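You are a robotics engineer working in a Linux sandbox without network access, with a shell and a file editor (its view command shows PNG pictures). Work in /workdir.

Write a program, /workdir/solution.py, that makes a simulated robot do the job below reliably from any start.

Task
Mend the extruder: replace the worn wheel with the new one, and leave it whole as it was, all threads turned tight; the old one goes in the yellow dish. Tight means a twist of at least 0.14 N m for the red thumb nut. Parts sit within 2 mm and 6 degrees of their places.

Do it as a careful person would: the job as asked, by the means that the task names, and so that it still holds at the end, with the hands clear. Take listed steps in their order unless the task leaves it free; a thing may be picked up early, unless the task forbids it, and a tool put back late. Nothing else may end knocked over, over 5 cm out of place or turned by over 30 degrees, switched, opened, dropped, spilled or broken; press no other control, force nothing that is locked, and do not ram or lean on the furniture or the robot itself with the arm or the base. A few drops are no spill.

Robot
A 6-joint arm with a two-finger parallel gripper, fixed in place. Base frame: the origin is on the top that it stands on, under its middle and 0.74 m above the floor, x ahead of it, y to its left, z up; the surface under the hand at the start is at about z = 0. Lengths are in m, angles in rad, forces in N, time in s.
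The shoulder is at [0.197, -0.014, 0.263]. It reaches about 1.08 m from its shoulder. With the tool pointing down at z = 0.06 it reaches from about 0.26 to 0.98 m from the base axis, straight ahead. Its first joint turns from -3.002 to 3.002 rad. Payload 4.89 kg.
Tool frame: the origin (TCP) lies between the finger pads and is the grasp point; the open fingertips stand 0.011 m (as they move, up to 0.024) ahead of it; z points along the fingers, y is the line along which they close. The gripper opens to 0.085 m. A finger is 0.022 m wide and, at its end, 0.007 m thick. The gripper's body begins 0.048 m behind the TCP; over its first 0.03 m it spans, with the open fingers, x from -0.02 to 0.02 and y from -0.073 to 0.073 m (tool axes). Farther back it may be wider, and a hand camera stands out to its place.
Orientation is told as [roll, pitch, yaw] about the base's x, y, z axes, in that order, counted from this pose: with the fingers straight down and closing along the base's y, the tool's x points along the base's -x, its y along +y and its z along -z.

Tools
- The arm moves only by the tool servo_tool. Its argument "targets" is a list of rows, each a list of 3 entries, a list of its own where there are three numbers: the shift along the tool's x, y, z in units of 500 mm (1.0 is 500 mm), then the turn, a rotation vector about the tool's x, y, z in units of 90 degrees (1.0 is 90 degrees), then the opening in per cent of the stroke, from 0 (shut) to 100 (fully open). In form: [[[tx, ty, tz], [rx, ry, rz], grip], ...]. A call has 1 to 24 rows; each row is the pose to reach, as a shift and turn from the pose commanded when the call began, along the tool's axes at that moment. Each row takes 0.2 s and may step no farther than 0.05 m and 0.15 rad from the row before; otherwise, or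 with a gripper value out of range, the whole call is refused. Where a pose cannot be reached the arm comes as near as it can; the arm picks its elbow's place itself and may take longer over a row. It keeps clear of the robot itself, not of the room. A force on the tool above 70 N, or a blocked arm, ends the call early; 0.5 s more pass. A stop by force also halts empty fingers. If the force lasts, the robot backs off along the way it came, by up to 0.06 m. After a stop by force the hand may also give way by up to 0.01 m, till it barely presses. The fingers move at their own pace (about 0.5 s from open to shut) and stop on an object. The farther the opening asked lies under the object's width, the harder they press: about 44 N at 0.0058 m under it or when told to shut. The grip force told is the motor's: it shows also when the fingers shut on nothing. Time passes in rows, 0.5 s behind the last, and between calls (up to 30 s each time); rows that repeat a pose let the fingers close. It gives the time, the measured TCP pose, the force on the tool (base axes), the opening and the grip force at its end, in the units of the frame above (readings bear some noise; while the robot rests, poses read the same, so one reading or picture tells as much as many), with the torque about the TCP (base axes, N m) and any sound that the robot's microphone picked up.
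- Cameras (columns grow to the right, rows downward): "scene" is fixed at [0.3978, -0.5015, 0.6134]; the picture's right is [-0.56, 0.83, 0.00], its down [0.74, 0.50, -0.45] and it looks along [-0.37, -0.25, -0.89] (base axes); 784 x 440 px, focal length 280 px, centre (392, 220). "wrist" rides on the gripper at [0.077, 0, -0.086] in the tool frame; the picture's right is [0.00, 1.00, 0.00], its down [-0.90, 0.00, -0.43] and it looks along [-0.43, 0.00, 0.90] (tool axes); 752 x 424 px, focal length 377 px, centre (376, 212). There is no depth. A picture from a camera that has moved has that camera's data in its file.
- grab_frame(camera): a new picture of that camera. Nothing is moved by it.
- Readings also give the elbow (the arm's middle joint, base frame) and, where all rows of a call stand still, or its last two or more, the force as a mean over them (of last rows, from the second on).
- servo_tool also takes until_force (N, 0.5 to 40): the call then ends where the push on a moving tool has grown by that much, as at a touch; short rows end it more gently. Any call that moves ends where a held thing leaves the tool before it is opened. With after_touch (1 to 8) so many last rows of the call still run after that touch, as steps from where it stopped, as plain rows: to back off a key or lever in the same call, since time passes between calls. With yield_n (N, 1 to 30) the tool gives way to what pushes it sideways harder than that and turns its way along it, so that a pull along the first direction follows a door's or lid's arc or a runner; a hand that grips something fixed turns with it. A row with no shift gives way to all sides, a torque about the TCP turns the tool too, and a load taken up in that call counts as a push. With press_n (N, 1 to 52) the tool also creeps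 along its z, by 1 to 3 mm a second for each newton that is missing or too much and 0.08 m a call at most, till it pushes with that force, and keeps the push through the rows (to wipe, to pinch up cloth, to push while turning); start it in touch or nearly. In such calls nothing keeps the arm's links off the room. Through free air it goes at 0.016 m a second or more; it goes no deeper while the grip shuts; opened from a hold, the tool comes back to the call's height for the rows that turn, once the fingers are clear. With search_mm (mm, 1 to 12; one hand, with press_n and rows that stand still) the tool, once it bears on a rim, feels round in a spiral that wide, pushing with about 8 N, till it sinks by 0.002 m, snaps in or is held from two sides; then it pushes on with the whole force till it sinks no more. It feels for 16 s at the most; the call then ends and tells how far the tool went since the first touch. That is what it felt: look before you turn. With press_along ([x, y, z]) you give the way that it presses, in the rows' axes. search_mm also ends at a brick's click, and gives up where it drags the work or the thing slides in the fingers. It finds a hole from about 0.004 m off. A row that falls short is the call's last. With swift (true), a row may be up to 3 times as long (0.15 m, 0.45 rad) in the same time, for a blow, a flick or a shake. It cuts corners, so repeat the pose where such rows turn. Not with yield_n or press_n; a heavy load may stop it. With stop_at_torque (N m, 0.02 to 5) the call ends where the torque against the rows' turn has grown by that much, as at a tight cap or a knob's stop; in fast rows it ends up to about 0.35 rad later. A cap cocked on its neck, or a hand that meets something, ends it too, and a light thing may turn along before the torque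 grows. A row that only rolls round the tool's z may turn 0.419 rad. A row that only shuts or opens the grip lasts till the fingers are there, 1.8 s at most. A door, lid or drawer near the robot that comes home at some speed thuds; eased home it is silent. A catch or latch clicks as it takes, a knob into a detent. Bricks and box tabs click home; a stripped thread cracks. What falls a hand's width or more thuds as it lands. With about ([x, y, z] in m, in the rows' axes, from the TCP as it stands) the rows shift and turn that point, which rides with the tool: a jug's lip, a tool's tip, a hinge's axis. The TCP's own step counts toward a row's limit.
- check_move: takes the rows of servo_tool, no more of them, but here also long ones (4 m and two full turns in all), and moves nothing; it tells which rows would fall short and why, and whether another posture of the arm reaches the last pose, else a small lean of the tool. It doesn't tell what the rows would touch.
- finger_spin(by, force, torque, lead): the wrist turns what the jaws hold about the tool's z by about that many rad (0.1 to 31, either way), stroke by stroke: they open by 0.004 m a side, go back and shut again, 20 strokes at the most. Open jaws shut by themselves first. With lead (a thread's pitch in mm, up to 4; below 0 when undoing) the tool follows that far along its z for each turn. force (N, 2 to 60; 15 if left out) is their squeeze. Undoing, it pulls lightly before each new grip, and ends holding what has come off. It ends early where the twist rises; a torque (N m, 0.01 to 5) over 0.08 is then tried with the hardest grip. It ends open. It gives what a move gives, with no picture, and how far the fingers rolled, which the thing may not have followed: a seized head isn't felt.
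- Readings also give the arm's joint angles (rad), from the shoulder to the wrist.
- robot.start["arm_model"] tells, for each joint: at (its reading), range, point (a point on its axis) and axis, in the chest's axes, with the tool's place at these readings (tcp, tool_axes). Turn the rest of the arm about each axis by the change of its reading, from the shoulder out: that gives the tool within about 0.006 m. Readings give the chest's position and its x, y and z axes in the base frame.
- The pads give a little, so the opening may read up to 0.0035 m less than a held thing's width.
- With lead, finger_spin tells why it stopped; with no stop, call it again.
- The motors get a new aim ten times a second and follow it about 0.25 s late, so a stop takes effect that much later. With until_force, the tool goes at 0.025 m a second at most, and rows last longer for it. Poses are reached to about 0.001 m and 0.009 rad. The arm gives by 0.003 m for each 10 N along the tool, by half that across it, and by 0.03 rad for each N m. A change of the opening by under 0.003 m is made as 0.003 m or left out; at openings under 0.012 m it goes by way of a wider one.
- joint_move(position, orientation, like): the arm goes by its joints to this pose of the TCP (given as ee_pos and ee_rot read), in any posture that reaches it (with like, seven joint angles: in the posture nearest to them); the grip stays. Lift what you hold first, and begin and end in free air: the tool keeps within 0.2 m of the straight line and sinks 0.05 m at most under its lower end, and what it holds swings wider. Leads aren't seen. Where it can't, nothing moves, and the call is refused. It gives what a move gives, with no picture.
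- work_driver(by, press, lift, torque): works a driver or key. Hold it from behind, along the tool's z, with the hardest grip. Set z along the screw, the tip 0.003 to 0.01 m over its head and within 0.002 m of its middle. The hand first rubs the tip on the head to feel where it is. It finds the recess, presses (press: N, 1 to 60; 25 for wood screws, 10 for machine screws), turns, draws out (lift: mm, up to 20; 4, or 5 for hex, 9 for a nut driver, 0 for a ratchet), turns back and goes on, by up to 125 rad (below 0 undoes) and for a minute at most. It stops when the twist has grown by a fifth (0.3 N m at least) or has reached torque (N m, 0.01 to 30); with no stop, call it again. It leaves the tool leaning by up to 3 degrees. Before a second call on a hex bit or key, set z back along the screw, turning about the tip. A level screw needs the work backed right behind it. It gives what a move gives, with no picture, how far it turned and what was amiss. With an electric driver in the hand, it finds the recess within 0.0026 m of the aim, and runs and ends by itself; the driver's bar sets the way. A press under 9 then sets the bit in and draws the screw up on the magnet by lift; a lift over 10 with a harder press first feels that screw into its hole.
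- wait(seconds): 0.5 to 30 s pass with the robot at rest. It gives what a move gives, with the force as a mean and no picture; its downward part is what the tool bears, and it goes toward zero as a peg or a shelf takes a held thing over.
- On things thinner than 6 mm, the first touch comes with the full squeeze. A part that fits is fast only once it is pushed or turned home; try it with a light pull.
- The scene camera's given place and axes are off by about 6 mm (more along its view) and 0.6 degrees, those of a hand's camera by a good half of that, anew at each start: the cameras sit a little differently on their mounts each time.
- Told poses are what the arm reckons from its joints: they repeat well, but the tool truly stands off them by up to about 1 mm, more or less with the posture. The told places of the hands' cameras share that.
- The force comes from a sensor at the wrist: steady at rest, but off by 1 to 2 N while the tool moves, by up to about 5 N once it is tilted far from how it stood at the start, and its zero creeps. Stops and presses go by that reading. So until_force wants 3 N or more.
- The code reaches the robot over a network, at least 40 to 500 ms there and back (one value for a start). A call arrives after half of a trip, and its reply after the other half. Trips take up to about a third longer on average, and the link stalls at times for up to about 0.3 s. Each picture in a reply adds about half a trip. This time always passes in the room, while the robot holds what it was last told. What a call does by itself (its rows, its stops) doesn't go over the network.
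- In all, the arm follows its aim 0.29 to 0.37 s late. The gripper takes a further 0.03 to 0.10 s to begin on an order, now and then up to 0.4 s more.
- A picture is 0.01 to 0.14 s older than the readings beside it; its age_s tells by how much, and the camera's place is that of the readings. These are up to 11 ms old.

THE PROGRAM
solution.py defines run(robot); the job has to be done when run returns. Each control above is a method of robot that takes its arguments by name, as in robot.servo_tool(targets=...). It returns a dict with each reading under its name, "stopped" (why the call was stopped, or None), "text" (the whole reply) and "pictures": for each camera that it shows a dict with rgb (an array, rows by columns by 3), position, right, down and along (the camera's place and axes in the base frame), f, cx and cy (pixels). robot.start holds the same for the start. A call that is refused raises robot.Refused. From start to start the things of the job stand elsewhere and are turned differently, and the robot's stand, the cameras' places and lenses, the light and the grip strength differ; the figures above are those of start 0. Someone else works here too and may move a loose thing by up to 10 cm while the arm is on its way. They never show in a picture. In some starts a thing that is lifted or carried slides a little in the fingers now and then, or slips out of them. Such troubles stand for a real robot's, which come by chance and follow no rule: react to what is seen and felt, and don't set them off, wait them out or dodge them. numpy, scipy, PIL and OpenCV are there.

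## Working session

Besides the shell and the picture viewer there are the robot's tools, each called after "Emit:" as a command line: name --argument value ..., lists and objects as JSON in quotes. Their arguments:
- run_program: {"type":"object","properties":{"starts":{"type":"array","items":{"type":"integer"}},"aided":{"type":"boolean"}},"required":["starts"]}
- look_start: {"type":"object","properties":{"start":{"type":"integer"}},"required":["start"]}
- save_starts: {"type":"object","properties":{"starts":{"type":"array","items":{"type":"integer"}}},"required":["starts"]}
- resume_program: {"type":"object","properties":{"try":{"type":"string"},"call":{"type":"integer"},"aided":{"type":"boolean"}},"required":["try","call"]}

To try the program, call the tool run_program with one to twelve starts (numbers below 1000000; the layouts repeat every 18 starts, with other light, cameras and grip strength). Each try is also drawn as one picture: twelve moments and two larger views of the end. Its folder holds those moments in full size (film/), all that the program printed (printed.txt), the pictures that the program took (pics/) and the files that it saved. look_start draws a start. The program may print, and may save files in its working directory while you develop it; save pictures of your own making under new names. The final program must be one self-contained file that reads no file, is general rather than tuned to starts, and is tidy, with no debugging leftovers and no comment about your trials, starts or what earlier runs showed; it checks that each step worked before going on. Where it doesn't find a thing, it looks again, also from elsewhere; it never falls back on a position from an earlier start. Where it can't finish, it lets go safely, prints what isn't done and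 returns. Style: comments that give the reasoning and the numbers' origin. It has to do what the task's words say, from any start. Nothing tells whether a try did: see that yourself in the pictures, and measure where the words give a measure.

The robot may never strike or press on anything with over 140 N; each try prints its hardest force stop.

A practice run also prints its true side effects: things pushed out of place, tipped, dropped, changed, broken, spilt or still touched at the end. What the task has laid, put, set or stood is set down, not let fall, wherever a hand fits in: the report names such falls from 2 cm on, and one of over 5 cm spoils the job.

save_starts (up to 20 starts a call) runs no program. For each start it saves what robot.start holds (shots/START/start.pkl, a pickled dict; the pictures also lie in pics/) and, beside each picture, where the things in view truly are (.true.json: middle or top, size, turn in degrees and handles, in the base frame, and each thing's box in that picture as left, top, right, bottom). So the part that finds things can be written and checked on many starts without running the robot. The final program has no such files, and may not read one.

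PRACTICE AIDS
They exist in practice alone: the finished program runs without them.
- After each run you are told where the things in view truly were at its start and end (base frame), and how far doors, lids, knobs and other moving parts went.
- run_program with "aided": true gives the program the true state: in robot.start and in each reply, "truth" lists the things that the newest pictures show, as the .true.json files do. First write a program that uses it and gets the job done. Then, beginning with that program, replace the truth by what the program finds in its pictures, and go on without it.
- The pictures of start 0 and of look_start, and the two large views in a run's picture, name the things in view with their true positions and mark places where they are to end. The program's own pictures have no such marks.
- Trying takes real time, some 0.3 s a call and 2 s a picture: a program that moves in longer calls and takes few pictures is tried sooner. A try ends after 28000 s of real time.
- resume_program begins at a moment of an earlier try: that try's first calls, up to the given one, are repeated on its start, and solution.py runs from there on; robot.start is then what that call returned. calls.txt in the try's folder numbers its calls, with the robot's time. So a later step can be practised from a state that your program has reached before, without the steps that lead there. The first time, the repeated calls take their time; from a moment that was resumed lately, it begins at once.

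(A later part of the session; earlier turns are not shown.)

```bash
cd /workdir && wc -l src/*.py && cat src/p1_model.py src/p2_vision.py
```

```text
  158 src/p1_model.py
  352 src/p2_vision.py
  154 src/p3_arm.py
  584 src/p4_job.py
 1248 total
"""Mend the extruder: nuts and cover off, worn wheel into the dish, new wheel on, cover and nuts back.

Everything is found in pictures by fitting the outlines of simple solids to edges. Each step begins with
a look, is checked by touch or by sight, and is tried again from what is seen if a part slips or is moved.
Lengths are in m, angles in rad. A pose is (x, y, z, yaw, pitch) of a thing's middle.
"""
import itertools
from dataclasses import dataclass

import cv2
import numpy as np
from scipy import ndimage
from scipy.optimize import least_squares
from scipy.spatial.transform import Rotation

UP = np.array([0.0, 0.0, 1.0])
QUARTER = np.pi / 2


class Setback(Exception):
    """A step went wrong in a way that a fresh look and another try may mend."""


def wrap(angle):
    return (angle + np.pi) % (2 * np.pi) - np.pi


def turn(yaw, pitch=0.0):
    cy, sy, cp, sp = np.cos(yaw), np.sin(yaw), np.cos(pitch), np.sin(pitch)
    return np.array([[cy * cp, -sy, cy * sp], [sy * cp, cy, sy * sp], [-sp, 0.0, cp]])


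def posed(points, pose):
    return np.asarray(points) @ turn(pose[3], pose[4]).T + pose[:3]


def apart(a, b):
    """The level distance between two places or poses."""
    return np.hypot(a[0] - b[0], a[1] - b[1])


def box(low, high):
    return np.array(list(itertools.product(*zip(low, high))), float)


def prism(length, width, radius, low, high):
    """Corners of an upright prism on a rounded rectangle; a cylinder if the radius fills it."""
    angle = (np.arange(32) + 0.5) * np.pi / 16
    way = np.c_[np.cos(angle), np.sin(angle)]
    rim = np.sign(way) * [length / 2 - radius, width / 2 - radius] + radius * way
    return np.vstack([np.c_[rim, np.full(len(rim), z)] for z in (low, high)])


def cylinder(radius, low, high):
    return prism(2 * radius, 2 * radius, radius, low, high)


# ---------------------------------------------------------------- the things and their measures
# Sizes are as the things measure in calibrated pictures and by touch. The extruder's frame has its
# origin on the jig's plate under the shaft, and x along the studs, away from the robot.

STUD_X, STUD_RADIUS, BORE_RADIUS = 0.038, 0.0024, 0.0027
THREAD_PITCH = 0.8                  # mm, M5
WHEEL_SEAT, SHAFT_TOP = 0.0555, 0.0805
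COVER_SEAT, NUT_SEAT, STUD_TOP = 0.0735, 0.0825, 0.0935
THREAD_START = 0.0875               # a loose nut sinks to here over the stud's plain tip
DECK = box((-0.0497, -0.0228, 0.0457), (0.0497, 0.0228, 0.0548))    # the orange plate
FITTING = np.array([0.011, 0.032, 0.063])       # the blue caps on the filament guides, one on each side
PLATE_HALF, PLATE_SHIFT, PLATE_THICKNESS = (0.30, 0.12), 0.015, 0.0095
DISH_FLOOR, DISH_WALL = 0.0035, 0.004
# The extruder's fixed blocks as (x from, x to, |y| from, |y| to, top), with x toward the guides:
# foot and nest, deck, guides, idler, shaft, and the two posts with their studs.
BLOCKS = [(-0.064, 0.064, 0, 0.049, 0.006), (-0.050, 0.050, 0, 0.023, WHEEL_SEAT), (0.005, 0.017, 0.014, 0.036, 0.069),
          (0.010, 0.023, 0, 0.007, 0.069), (-0.003, 0.003, 0, 0.003, SHAFT_TOP),
          (-0.045, -0.031, 0, 0.007, STUD_TOP), (0.031, 0.045, 0, 0.007, STUD_TOP)]
# The guides begin 5.5 mm from the shaft's cross line; pads of 22 mm pass them when set back by 7 mm.
WHEEL_AHEAD = 0.007


@dataclass(frozen=True, eq=False)
class Part:
    name: str
    colour: str           # the picture map in which it stands out
    length: float
    width: float          # across the jaws
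    height: float
    solid: np.ndarray     # what makes its outline, about its middle
    x: float = 0.0        # its place on the extruder,
    seat: float = 0.0     # the height of its underside there,
    pin_top: float = 0.0  # and the top of the pins that it goes over

    @property
    def round(self):
        return self.length == self.width

    def mouth(self, face):
        """The mouth of its bore on the upper (1) or lower (-1) face."""
        return cylinder(BORE_RADIUS, face * self.height / 2, face * self.height / 2)

    def half_height(self, pitch):
        return (abs(np.cos(pitch)) * self.height + abs(np.sin(pitch)) * self.length) / 2


# Only the upper 10 mm of a nut are knurled; the narrow boss under them tells which way up it lies.
BOSS_HEIGHT = 0.0028
KNURL, BOSS = cylinder(0.0103, BOSS_HEIGHT - 0.0065, 0.0065), cylinder(0.0063, -0.0065, BOSS_HEIGHT - 0.0065)
FAR_NUT = Part('far thumb nut', 'red', 0.022, 0.022, 0.013, KNURL, STUD_X, NUT_SEAT, STUD_TOP)
NEAR_NUT = Part('near thumb nut', 'red', 0.022, 0.022, 0.013, KNURL, -STUD_X, NUT_SEAT, STUD_TOP)
WHEEL = cylinder(0.0089, -0.0075, 0.0079)
NEW_WHEEL = Part('new wheel', 'brass', 0.018, 0.018, 0.016, WHEEL, 0.0, WHEEL_SEAT, SHAFT_TOP)
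WORN_WHEEL = Part('worn wheel', 'dark', 0.018, 0.018, 0.016, WHEEL, 0.0, WHEEL_SEAT, SHAFT_TOP)
COVER = Part('cover', 'dark', 0.100, 0.046, 0.009, box((-0.0499, -0.0229, -0.0045), (0.0499, 0.0229, 0.0045)),
             0.0, COVER_SEAT, STUD_TOP)
DISH = Part('dish', 'yellow', 0.090, 0.076, 0.020, prism(0.090, 0.076, 0.008, -0.010, 0.010))
NUTS, WHEELS = (FAR_NUT, NEAR_NUT), (NEW_WHEEL, WORN_WHEEL)

# The task asks for 0.14 N m; the margin covers the sensor's noise and the drag of the fingers.
TIGHTEN_TO = 0.25

# Heights of the TCP over the plate: carried parts clear the nuts by 14 mm at CARRY, the camera sees
# a hand's reach around at CLOSE and the whole plate at WIDE. SEARCH (base frame) is above all table things.
CARRY, CLOSE, WIDE, SEARCH = 0.137, 0.150, 0.300, 0.42
# The fingers open 6 mm a side around a part, and are told 10 mm under its width: that is the full
# squeeze, and if they find nothing they do not swing on down into the plate. Their tips keep 2.5 mm off it.
ROOMY, SQUEEZE, TIP_GAP = 0.012, 0.010, 0.0025
# How far the hand can pitch at plate height while its camera and its links still pass over loose parts.
PITCH_BACK, PITCH_FORTH = -0.45, 0.85
TRIES = 8


def fingertip(opening):
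    """How far the fingertips stand below the TCP; they swing on an arc from 24 mm (shut) to 11 mm (open)."""
    return float(np.interp(opening, [0, 0.022, 0.034, 0.046, 0.060, 0.085],
                           [0.0242, 0.024, 0.0231, 0.0215, 0.0187, 0.011]))


def finger_boxes(opening):
    """Pads, their backs, knuckles and links as (low, high) corners, from the TCP in the hand's axes."""
    inner, tip = opening / 2, -fingertip(opening)
    side = [(0.011, inner + 0.0075, 0.0, 0.038), (0.0075, inner + 0.0155, 0.006, 0.038),
            (0.014, inner + 0.018, 0.036, 0.070), (0.014, inner + 0.038, 0.042, 0.070),
            (0.020, min(inner + 0.055, 0.073), 0.055, 0.070)]
    return [((-half, sign * inner, tip + low), (half, sign * outer, tip + high))
            for half, outer, low, high in side for sign in (-1, 1)]


# The gripper's body as the robot's description gives it, the camera's housing around its place, and the wrist.
BODY_BOXES = [((-0.020, -0.073, 0.048), (0.020, 0.073, 0.078)), ((-0.105, -0.045, 0.065), (0.040, 0.045, 0.110)),
              ((-0.060, -0.060, 0.130), (0.060, 0.060, 0.300))]


def underside(boxes, pitch=0.0):
    """The lowest points of pitched boxes, about 1 cm apart."""
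    points = np.array([point for corners in boxes for point in itertools.product(
        *[np.linspace(a, b, int(abs(b - a) / 0.01) + 2) for a, b in zip(*corners)])]) @ turn(0, pitch).T
    points = points[np.argsort(points[:, 2])]
    return points[np.unique(np.round(points[:, :2] / 0.004), axis=0, return_index=True)[1]]


# ---------------------------------------------------------------- pictures

# Middle and half width of each colour's hue, in degrees. Hue stays put under shade and glare.
HUES = {'red': (-1, 9), 'orange': (19, 8), 'brass': (37, 11), 'yellow': (51, 15), 'blue': (215, 25)}


class Camera:
    """A pinhole camera at its told pose, corrected by its mount's error (shift and turn in its own axes)."""

    def __init__(self, picture, mount):
        told = np.array([picture['right'], picture['down'], picture['along']], float)
        self.position = np.array(picture['position']) + mount[:3] @ told
        self.axes = Rotation.from_rotvec(mount[3:]).as_matrix() @ told
        self.f, self.centre = picture['f'], np.array([picture['cx'], picture['cy']]) - 0.5

    def project(self, points):
        local = (points - self.position) @ self.axes.T
        return self.centre + self.f * local[..., :2] / np.maximum(local[..., 2:], 1e-3)

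    def ray(self, pixel):
        return np.r_[(pixel - self.centre) / self.f, 1.0] @ self.axes

    def refer_to(self, origin, axes):
        """Take places in another frame from now on."""
        self.position, self.axes = (self.position - origin) @ axes, self.axes @ axes


def sample(image, pixels, outside=0):
    """The image between its pixels, at a list or a table of places."""
    table = np.clip(pixels, -9, 9999).astype(np.float32).reshape(len(pixels), -1, 2)
    values = cv2.remap(image, table[..., 0], table[..., 1], cv2.INTER_LINEAR, borderValue=outside)
    return values.reshape(pixels.shape[:-1] + image.shape[2:])


class View:
    """A picture, freed of its colour cast, with its camera, its colour maps and the region that the fingers hide."""

    def __init__(self, picture, mount=(0.0,) * 6, cast=1.0, fingers=()):
        self.picture, self.fingers, self.camera, self.maps = picture, fingers, Camera(picture, np.array(mount)), {}
        self.rgb = cv2.GaussianBlur((np.asarray(picture['rgb']) / 255 / cast).astype(np.float32), (0, 0), 0.7)
        self.hidden = self.mask(fingers)
        self.hidden[:3] = self.hidden[-3:] = self.hidden[:, :3] = self.hidden[:, -3:] = 1

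    def mask(self, solids):
        mask = np.zeros(self.rgb.shape[:2], np.uint8)
        for solid in solids:
            corners = np.round(self.camera.project(solid)).clip(-9999, 9999).astype(np.int32)
            cv2.fillConvexPoly(mask, cv2.convexHull(corners), 1)
        return mask

    def map(self, colour):
        """Higher where a pixel has that colour. 'dark' and 'steel' are logarithms, so only their steps count."""
        if colour not in self.maps:
            hue, saturation, value = cv2.split(cv2.cvtColor(self.rgb, cv2.COLOR_RGB2HSV))
            # The 0.04 keeps the grain of nearly black pixels from counting as colour or contrast.
            vivid = np.clip((saturation * value / (value + 0.04) - 0.2) / 0.25, 0, 1)
            if colour in HUES:
                middle, half = HUES[colour]
                off = np.abs((hue - middle + 180) % 360 - 180)
                self.maps[colour] = vivid * np.clip((half - off) / 4 + 0.5, 0, 1)
            else:
                self.maps[colour] = {'vivid': vivid, 'dark': -np.log(value + 0.04),
                                     'steel': np.log(self.rgb.min(axis=2) + 0.04)}[colour]
        return self.maps[colour]

    def share(self, colour, solid):
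        """The mean of a colour map over what shows of a solid."""
        inside = self.mask([solid]) > self.hidden
        return float(self.map(colour)[inside].mean()) if inside.any() else 0.0

    def blobs(self, colour, z, smallest, largest):
        """Places of the patches of a colour that would have a diameter in that range at the height z."""
        mask = cv2.morphologyEx((self.map(colour) > 0.4).astype(np.uint8), cv2.MORPH_CLOSE, np.ones((3, 3), np.uint8))
        places = []
        for contour in cv2.findContours(mask, cv2.RETR_EXTERNAL, cv2.CHAIN_APPROX_NONE)[0]:
            hull = cv2.convexHull(contour)
            moments = cv2.moments(hull)
            if moments['m00'] < 4:
                continue
            ray = self.camera.ray(np.array([moments['m10'], moments['m01']]) / moments['m00'])
            depth = (z - self.camera.position[2]) / min(ray[2], -1e-3)
            area = (moments['m00'] + cv2.arcLength(hull, True) / 2) / np.linalg.norm(ray)
            if smallest < 2 * np.sqrt(area / np.pi) * depth / self.camera.f < largest:
                places.append(self.camera.position + depth * ray)
        return places


def trace(view, camera, solid, colour, reach):
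    """Look for a convex solid's edge within `reach` pixels of its outline.

    Returns points of the outline (as blends of the solid's corners), their outward normals, the edge
    found along each normal, and how clear it is, from 0 to 1. The colour map tells which edge is the
    solid's own; the steepest change of the picture tells exactly where it lies.
    """
    corners = camera.project(solid)
    first = cv2.convexHull(corners.astype(np.float32), returnPoints=False)[:, 0]
    second = np.roll(first, -1)
    sides = corners[second] - corners[first]
    lengths = np.linalg.norm(sides, axis=1) + 1e-9
    ends = np.cumsum(lengths)
    along = np.linspace(0, ends[-1], int(np.clip(ends[-1] / 3, 24, 160)), endpoint=False)
    side, rows = np.searchsorted(ends, along, side='right'), np.arange(len(along))
    rest = (ends[side] - along) / lengths[side]
    blend = np.zeros((len(along), len(solid)))
    blend[rows, first[side]] = rest
    blend[rows, second[side]] += 1 - rest
    points = camera.project(blend @ solid)
    normals = sides[side][:, ::-1] * [1, -1] / lengths[side, None]

    # Samples lie half a pixel apart: the map's drop is taken over 4 pixels, the slope over one.
    steps = np.arange(-reach - 2, reach + 2.1, 0.5)
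    lines = points[:, None] + normals[:, None] * steps[:, None]
    member, rgb, steps = sample(view.map(colour), lines), sample(view.rgb, lines), steps[4:-4]
    drop = np.clip(member[:, :-8] - member[:, 8:], 0, 0.6)
    slope = np.linalg.norm(rgb[:, 5:-3] - rgb[:, 3:-5], axis=2)
    level = 2 * np.linalg.norm(rgb, axis=2).mean(axis=1, keepdims=True) + 0.1
    score = drop * slope / level * (1 - 0.5 * (steps / reach) ** 2)
    best = score.argmax(axis=1).clip(1, len(steps) - 2)
    before, peak, after = (slope[rows, best + k] for k in (-1, 0, 1))
    between = np.clip((after - before) / (2 * np.maximum(2 * peak - before - after, 1e-6)), -1, 1)
    edges = points + normals * (steps[best] + 0.5 * between)[:, None]
    clear = np.clip(score[rows, best] / 0.015, 0, 1) * (drop[rows, best] > 0.12)
    seen = (sample(view.hidden, points, 1) | sample(view.hidden, edges, 1)) == 0
    return blend[seen], normals[seen], edges[seen], clear[seen]


def fit(scene, guess, spread, reaches=(8, 4, 2.5), stiffness=0.5):
    """Adjust values till the outlines of scene(values), a list of (view, camera, solid, colour), lie on edges.

    `spread` is how far each value may be off (0 holds it); going that far costs as much as one edge
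    point that misses by `stiffness` pixels. Returns the values and, for each solid, the share of its
    visible outline that lies on a clear edge (nan where it is out of sight).
    """
    guess, spread = np.array(guess, float), np.array(spread, float)
    scale = np.diag(spread)[spread > 0]
    change = np.zeros(len(scale))

    def misses(trial):
        items = scene(guess + trial @ scale)
        return [((camera.project(blend @ solid) - edges) * normals).sum(axis=1)
                for (_, camera, solid, _), (blend, normals, edges, _) in zip(items, traces)]

    def residuals(trial):
        # Cauchy's loss, on the edges alone: one that is far off belongs to something else.
        miss = np.concatenate(misses(trial)) / (reach / 4)
        return np.r_[np.sign(miss) * np.sqrt(np.log1p(miss ** 2) * weight) * reach / 4, trial * stiffness]

    for reach in reaches:
        traces = [trace(*item, reach) for item in scene(guess + change @ scale)]
        weight = np.concatenate([clear for *_, clear in traces])
        change = least_squares(residuals, change, max_nfev=15).x
    matches = [np.mean((np.abs(miss) < 1.3) * clear) if len(miss) > 8 else np.nan
               for miss, (*_, clear) in zip(misses(change), traces)]
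    return guess + change @ scale, np.array(matches)


def mean_match(matches):
    seen = matches[~np.isnan(matches)]
    return float(seen.mean()) if len(seen) else 0.0


def fit_solids(views, solids, pose, spread, reaches=(8, 4, 2.5)):
    """The pose of a rigid group of (solid, colour) in these views, and how well it matches."""
    pose, matches = fit(lambda p: [(view, view.camera, posed(solid, p), colour)
                                   for view in views for solid, colour in solids], pose, spread, reaches)
    return pose, mean_match(matches)


def fit_loose(part, views, pose, spread, reaches=(8, 4, 2.5)):
    """The same for a loose part. A round one also shows the mouth of its bore, on the face turned to the camera."""
    shown = [(view, part.solid, part.colour) for view in views]
    for view in views if part.round else ():
        sight = view.camera.position - pose[:3]
        facing = turn(pose[3], pose[4])[:, 2] @ sight / np.linalg.norm(sight)
        if abs(facing) > 0.5:
            shown.append((view, part.mouth(np.sign(facing)), 'dark'))
    pose, matches = fit(lambda p: [(view, view.camera, posed(solid, p), colour) for view, solid, colour in shown],
                        pose, spread, reaches)
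    return pose, mean_match(matches)


def coloured_as(part, pose, views):
    """Glare may pale a part in one view, so the best view counts."""
    solid = posed(part.solid, pose)
    if part.colour == 'dark':
        return np.mean([view.share('vivid', solid) for view in views]) < 0.55
    return max(view.share(part.colour, solid) for view in views) > 0.45


def turned_over(pose):
    """A nut's other pose with the same outline: the knurl stays, and the boss changes sides."""
    pitch = pose[4] - np.pi if pose[4] > 1 - np.pi else pose[4] + np.pi
    return np.r_[posed(BOSS_HEIGHT * UP, pose), pose[3], pitch]


def upside_down(pose, upright_z, before):
    """A nut stays as it was stood. One that has fallen or rolled is upside down if its knurl lies lower by the boss."""
    if before is not None and apart(pose, before) < 0.005 and abs(np.sin(before[4])) < 0.5:
        return np.cos(before[4]) < 0
    return 0.5 < (upright_z - pose[2]) / BOSS_HEIGHT < 1.5


def fit_any_way_up(part, views, guess):
    """Fit a part as it stands; if that is poor, also lying on its side."""
    pose, match = fit_loose(part, views, guess, [0.003, 0.003, 0.004, 0.1 * (not part.round), 0])
    if not part.round or match > 0.9:
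        return pose, match
    lying = [fit_loose(part, views, np.r_[guess[:2], guess[2] + (part.width - part.height) / 2, yaw, -QUARTER],
                       [0.003, 0.003, 0.004, 0.4, 0], (8, 5, 3, 2.5)) for yaw in np.arange(4) * np.pi / 4]
    side, side_match = max(lying, key=lambda way: way[1])
    if part in NUTS:
        other = np.r_[turned_over(side)[:3], side[3] + np.pi, -QUARTER]
        side = max(side, other, key=lambda way: sum(view.share('red', posed(BOSS, way)) for view in views))
    return (pose, match) if match > side_match else (side, side_match)


def on_extruder(part):
    return part.solid + [part.x, 0, part.seat + part.height / 2], part.colour


ASSEMBLED = [on_extruder(part) for part in (FAR_NUT, NEAR_NUT, COVER)]


def nut_pairs(view):
    """Poses of the extruder that pairs of red patches, a stud spacing apart, would stand for."""
    level = PLATE_THICKNESS + NUT_SEAT + FAR_NUT.height / 2
    for a, b in itertools.combinations(view.blobs('red', level, 0.012, 0.036), 2):
        middle, gap = (a + b) / 2, b - a
        if abs(np.linalg.norm(gap) - 2 * STUD_X) < 0.012:
            gap *= np.sign(gap[:2] @ middle[:2])
            yield np.array([middle[0], middle[1], PLATE_THICKNESS, np.arctan2(gap[1], gap[0]), 0.0])


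class Bench:
    """The jig and the table around it, seen from above on a grid in the extruder's frame."""

    CELL = 0.002
    X, Y = np.meshgrid(np.arange(-0.44, 0.44, CELL), np.arange(-0.34, 0.34, CELL), indexing='ij')

    def __init__(self, pose, facing):
        self.pose, self.facing = pose.copy(), facing
        self.past_edge = np.maximum(np.abs(self.X) - PLATE_HALF[0],
                                    np.abs(self.Y - facing * PLATE_SHIFT) - PLATE_HALF[1])
        # Deck, cover and nuts overhang the plate and hide it from the camera.
        self.head = posed(box((-0.051, -0.024, 0.045), (0.051, 0.024, NUT_SEAT + FAR_NUT.height)), pose)

    def under(self, pose, length, width):
        """The cells of a rectangle about a pose."""
        local = (self.points(0.0) - pose[:3]) @ turn(pose[3])
        return (np.abs(local[..., 0]) < length / 2) & (np.abs(local[..., 1]) < width / 2)

    def cells(self, points):
        local = (points - self.pose[:3]) @ turn(self.pose[3])
        index = np.round((local[..., :2] - [self.X[0, 0], self.Y[0, 0]]) / self.CELL).astype(int)
        return tuple(np.moveaxis(index.clip(0, np.array(self.X.shape) - 1), -1, 0))

    def points(self, height):
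        return posed(np.dstack([self.X, self.Y, np.full(self.X.shape, height)]), self.pose)

    def flatten(self, view, image, height):
        """An image laid on the level plane at that height, and where the view shows that plane."""
        pixels = view.camera.project(self.points(height))
        hidden = view.hidden | view.mask([self.head] if height < WHEEL_SEAT else [])
        return sample(image, pixels), sample(hidden, pixels, 1) == 0

    def cast(self, views):
        """The tint that light and camera give to the plate, which is a neutral pale grey."""
        flats = [self.flatten(view, view.rgb, 0.0) for view in views]
        colour = np.median(np.vstack([rgb[seen & (self.past_edge < -0.035)] for rgb, seen in flats]), axis=0)
        return colour / colour.mean()

    def likely_poses(self, part, views, level, region, count):
        """Where in the region a patch of the part's shape and colour stands out most from its surroundings."""
        height = level + part.height / 2
        yaws = [0.0] if part.round else np.arange(12) * np.pi / 12
        x, y = np.meshgrid(*[np.arange(-38, 39) * self.CELL] * 2, indexing='ij')
        total, seen_by = np.zeros((2, len(yaws)) + self.X.shape)
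        for view in views:
            image, seen = self.flatten(view, view.map(part.colour), height)
            layers = np.dstack([image * seen, seen]).astype(np.float32)
            for k, yaw in enumerate(yaws):
                u, v = x * np.cos(yaw) + y * np.sin(yaw), y * np.cos(yaw) - x * np.sin(yaw)
                out = np.maximum(abs(u) - part.length / 2, abs(v) - part.width / 2)
                out = np.hypot(x, y) - part.width / 2 if part.round else out
                # The ring keeps 5 mm off, since a slanting view draws a part out by about half its height.
                core, ring = (cv2.filter2D(layers, -1, kernel / kernel.sum(), borderType=cv2.BORDER_CONSTANT)
                              for kernel in (out < -0.001, (out > 0.005) & (out < 0.011)))
                enough = (core[..., 1] > 0.6) & (ring[..., 1] > 0.35)
                step = core[..., 0] / np.maximum(core[..., 1], 0.1) - ring[..., 0] / np.maximum(ring[..., 1], 0.1)
                total[k] += enough * np.tanh(step)
                seen_by[k] += enough
        score, poses = total / (seen_by + 0.2) * region, []
        while len(poses) < count and score.max() > 0.15:
            k, i, j = np.unravel_index(score.argmax(), score.shape)
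            poses.append(np.r_[posed([self.X[i, j], self.Y[i, j], height], self.pose), self.pose[3] + yaws[k], 0.0])
            score[:, np.hypot(self.X - self.X[i, j], self.Y - self.Y[i, j]) < 0.8 * part.width] = 0
        return poses

    def bare(self, views, ignore=()):
        """The cells that some view shows as plain and pale. The solids in `ignore` do not count."""
        bare = np.zeros(self.X.shape, bool)
        for view in views:
            # Shadows here are soft, so a band-pass tells the edges of things from them.
            dark = view.map('dark')
            busy = np.abs(cv2.GaussianBlur(dark, (0, 0), 1) - cv2.GaussianBlur(dark, (0, 0), 2.5)) > 0.035
            plain = ~ndimage.binary_dilation(busy, np.ones((3, 3)))
            plain &= (view.map('vivid') < 0.6) & (dark < np.median(dark) + 1.3)
            plain |= cv2.dilate(view.mask(ignore), np.ones((11, 11), np.uint8)) > 0
            flat, seen = self.flatten(view, plain.astype(np.uint8), 0.0)
            bare |= seen & (flat > 0)
        # An enclosed plain patch no larger than the dish is the top of something, or glare on it.
        labels = ndimage.label(bare)[0]
        return bare & (np.bincount(labels.ravel())[labels] * self.CELL ** 2 > DISH.length * DISH.width)

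    def open_table(self, views):
        """Where parts may lie: around the plate, up to the foot of the leaflet, which shows them in print."""
        seen = np.any([self.flatten(view, view.hidden, 0.0)[1] for view in views], axis=0)
        beside = seen & ~self.bare(views) & (self.past_edge > 0) & (np.abs(self.X) < 0.15)
        large = self.Y[ndimage.binary_opening(beside, np.ones((25, 25)))]
        left, right = large[large > 0].min(initial=1), large[large < 0].max(initial=-1)
        return (self.past_edge < 0.2) & (self.Y < left + 0.02) & (self.Y > right - 0.02)

    def heights(self, views, fitted, dish=None, ignore=()):
        """How high things may stand on each cell; `fitted` are the parts now on the extruder."""
        bare = self.bare(views, ignore)
        # No loose thing is higher than a nut on its side; beside the plate a leaflet may rise at about 55 degrees.
        heights = np.where(bare, -PLATE_THICKNESS * (self.past_edge > 0.004),
                           FAR_NUT.width * np.ceil(np.maximum(1, 1.4 * self.past_edge / FAR_NUT.width)))
        if dish is not None:
            heights[self.under(dish, DISH.length - 2 * DISH_WALL, DISH.width - 2 * DISH_WALL)] = DISH_FLOOR
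        x, y = self.facing * self.X, np.abs(self.Y)
        for x_from, x_to, y_from, y_to, top in BLOCKS:
            heights[(x >= x_from) & (x <= x_to) & (y >= y_from) & (y <= y_to)] = top
        for part in fitted:
            cells = (np.abs(self.X - part.x) <= part.length / 2) & (y <= part.width / 2)
            heights[cells] = np.maximum(heights[cells], part.seat + part.height)
        return heights

    def room(self, heights, points, places, yaws):
        """For each yaw and place (all at one height), how far these points stay from what stands as high as they."""
        gaps = np.ones((len(yaws), len(places)))
        tops = np.unique(heights)
        bands = np.searchsorted(tops, places[0][2] - self.pose[2] + points[:, 2] - 0.0005).clip(1)
        for band in np.unique(bands[bands < len(tops)]):
            clear = heights < tops[band]
            distance = (ndimage.distance_transform_edt(clear) - ndimage.distance_transform_edt(~clear)) * self.CELL
            for k, yaw in enumerate(yaws):
                cells = self.cells(places[:, None] + points[bands == band] @ turn(yaw).T)
                gaps[k] = np.minimum(gaps[k], distance[cells].min(axis=1))
        return gaps
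```

```bash
cd /workdir && cat src/p3_arm.py
```

```text
# ---------------------------------------------------------------- the arm

FINGERS_DOWN = np.diag([-1.0, 1.0, -1.0])       # the tool's axes at zero roll, pitch and yaw


def yaw_and_pitch(attitude):
    return np.array([np.arctan2(-attitude[0, 1], attitude[1, 1]), -np.arcsin(attitude[2, 0])])


class Arm:
    """Absolute moves on top of servo_tool, whose rows count from the pose last commanded.

    The hand's axes are x away from the camera, y along the jaws and z up the fingers, so that
    turn(yaw, pitch) is its attitude, and a pitch above zero lifts the camera.
    """

    def __init__(self, robot):
        self.robot, self.reply, self.grip = robot, robot.start, 100.0
        model = robot.start['arm_model']
        self.axis = np.array(robot.start['chest position']) + np.array(model['point'][0])
        # With the fingers down, the tool stands this far beside the plane in which the arm folds.
        self.offset = abs((np.array(model['point'][6]) - model['point'][0]) @ np.array(model['axis'][1]))
        self.aim, self.aim_attitude = self.position, self.attitude

    @property
    def position(self):
        return np.array(self.reply['ee_pos'])

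    @property
    def attitude(self):
        return Rotation.from_euler('xyz', self.reply['ee_rot']).as_matrix()

    @property
    def yaw(self):
        return yaw_and_pitch(self.aim_attitude)[0]

    @property
    def opening(self):
        return self.reply['gripper_width']

    @property
    def squeezing(self):
        return self.opening - 0.085 * self.grip / 100 > 0.003

    def holds(self, part):
        """The pads give, so a held part may read up to 3.5 mm narrower than it is."""
        return self.squeezing and -0.0036 < self.opening - part.width < 0.003

    def bearing(self, place):
        return np.arctan2(place[1] - self.axis[1], place[0] - self.axis[0])

    def distance(self, place):
        return apart(place, self.axis)

    def swing(self, place):
        """The first joint's angle with the fingers down over this place."""
        return self.bearing(place) - np.arcsin(np.minimum(self.offset / self.distance(place), 1.0))

    def can_face(self, place, yaw):
        """Whether the last joint (3.05 rad either way) has that yaw in its range, with some to spare."""
        return np.abs(wrap(yaw - self.swing(place))) < 2.8

    def rotation(self, place, yaw, pitch):
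        """The change of yaw and pitch on the way to a pose, turning the way that keeps the wrist in range."""
        start, swings = yaw_and_pitch(self.aim_attitude), (self.swing(self.aim), self.swing(place))
        change = wrap(swings[1] - swings[0]) + wrap(yaw - swings[1]) - wrap(start[0] - swings[0])
        if np.linalg.norm(place - self.aim) < 0.1 and abs(wrap(change)) < 0.1:
            change = wrap(change)
        return np.array([change, pitch - start[1]])

    def row(self, shift, rotation):
        tool = self.aim_attitude @ FINGERS_DOWN
        target = turn(*yaw_and_pitch(self.aim_attitude) + rotation) @ FINGERS_DOWN
        vector = Rotation.from_matrix(tool.T @ target).as_rotvec()
        if abs(rotation[0]) > np.pi:    # the long way round
            vector *= 1 - 2 * np.pi / np.linalg.norm(vector)
        return [list(shift @ tool / 0.5), list(vector / QUARTER), self.grip]

    def reaches(self, place, yaw, pitch):
        """Whether the hand can go over a place at its present height, and straight down to it."""
        over, rotation = np.r_[place[:2], self.aim[2]] - self.aim, self.rotation(place, yaw, pitch)
        rows = [self.row(share * over, share * rotation) for share in (0.25, 0.5, 0.75, 1)]
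        return 'would fall short' not in self.robot.check_move(targets=rows + [self.row(place - self.aim, rotation)])

    def move(self, place, yaw=None, pitch=None, opening=None, step=0.04, rest=0, **guards):
        """Go straight to a pose; what is left out stays. Returns whether a guard or the arm's reach ended it early."""
        if opening is not None:
            self.grip = float(np.clip(100 * opening / 0.085, 0, 100))
        place, now = np.array(place, float), yaw_and_pitch(self.aim_attitude)
        yaw, pitch = now[0] if yaw is None else yaw, now[1] if pitch is None else pitch
        while True:
            shift, rotation = place - self.aim, self.rotation(place, yaw, pitch)
            # Rows keep under the 0.05 m and 0.15 rad allowed, and a call's turn under half a circle.
            count = int(max(np.ceil(np.linalg.norm(shift) / step), np.ceil(np.linalg.norm(rotation) / 0.125), 1))
            shares = np.arange(1, min(count, 24 - rest) + 1) / count
            rows = [self.row(share * shift, share * rotation) for share in shares]
            self.reply = self.robot.servo_tool(targets=rows + rows[-1:] * (rest if shares[-1] == 1 else 0), **guards)
            stopped = self.reply['stopped'] or ''
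            if 'as much as was asked' in stopped and shift.any():
                # After a touch the commanded pose stays on the move's line.
                self.aim = self.aim + shift * ((self.position - self.aim) @ shift) / (shift @ shift)
                return True
            if stopped or 'press_n' in guards or 'out of reach' in self.reply['text']:
                self.aim, self.aim_attitude = self.position, self.attitude
                if stopped and not guards:
                    raise Setback('a part slipped out of the fingers' if 'left the tool' in stopped else stopped)
                return True
            # The arm lands on a grid of about 1 mm and half a degree, so its readings mend the tally only in part.
            reached = turn(*yaw_and_pitch(self.aim_attitude) + shares[-1] * rotation)
            error = Rotation.from_matrix(reached.T @ self.attitude).as_rotvec()
            self.aim_attitude = reached @ Rotation.from_rotvec(0.3 * error).as_matrix()
            self.aim = 0.7 * (self.aim + shares[-1] * shift) + 0.3 * self.position
            if shares[-1] == 1:
                return False

    def rise(self, z, step=0.02):
        if self.aim[2] < z - 0.002:
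            self.move([self.aim[0], self.aim[1], z], step=step)

    def lower(self, z, force, step=0.002):
        """Go straight down to z; returns whether something was touched on the way."""
        return self.move([self.aim[0], self.aim[1], z], step=step, until_force=force)

    def sweep(self, place, yaw):
        """Go to a place around the base rather than across it, at the greater of the two heights."""
        z = max(self.aim[2], place[2])
        self.rise(z)
        first, span = self.bearing(self.aim), self.bearing(place) - self.bearing(self.aim)
        legs, near = int(abs(span) / 0.6) + 1, self.distance(self.aim)
        for share in np.arange(1, legs) / legs:
            radius, angle = near + share * (self.distance(place) - near), first + share * span
            self.move([self.axis[0] + radius * np.cos(angle), self.axis[1] + radius * np.sin(angle), z], angle, 0.0)
        if z > place[2] + 0.01:
            self.move([place[0], place[1], z], yaw, 0.0)
        self.move(place, yaw, 0.0, rest=1)

    def settle(self, place, yaw, pitch):
        """Come to rest on the grid point nearest to a place."""
        for _ in range(4):
            if self.move(place, yaw, pitch, step=0.02, rest=1) or apart(self.position, place) < 0.0006:
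                break

    def jaws(self, opening):
        self.grip = float(np.clip(100 * opening / 0.085, 0, 100))
        self.reply = self.robot.servo_tool(targets=[[[0, 0, 0], [0, 0, 0], self.grip]])

    def spin(self, **how):
        """Call finger_spin, and return why it stopped."""
        self.reply = self.robot.finger_spin(**how)
        self.grip = max(100 * (self.opening - SQUEEZE * (self.reply['finger_force'] > 5)) / 0.085, 0.0)
        self.aim, self.aim_attitude = self.position, self.attitude
        return self.reply['stopped'] or ''
```

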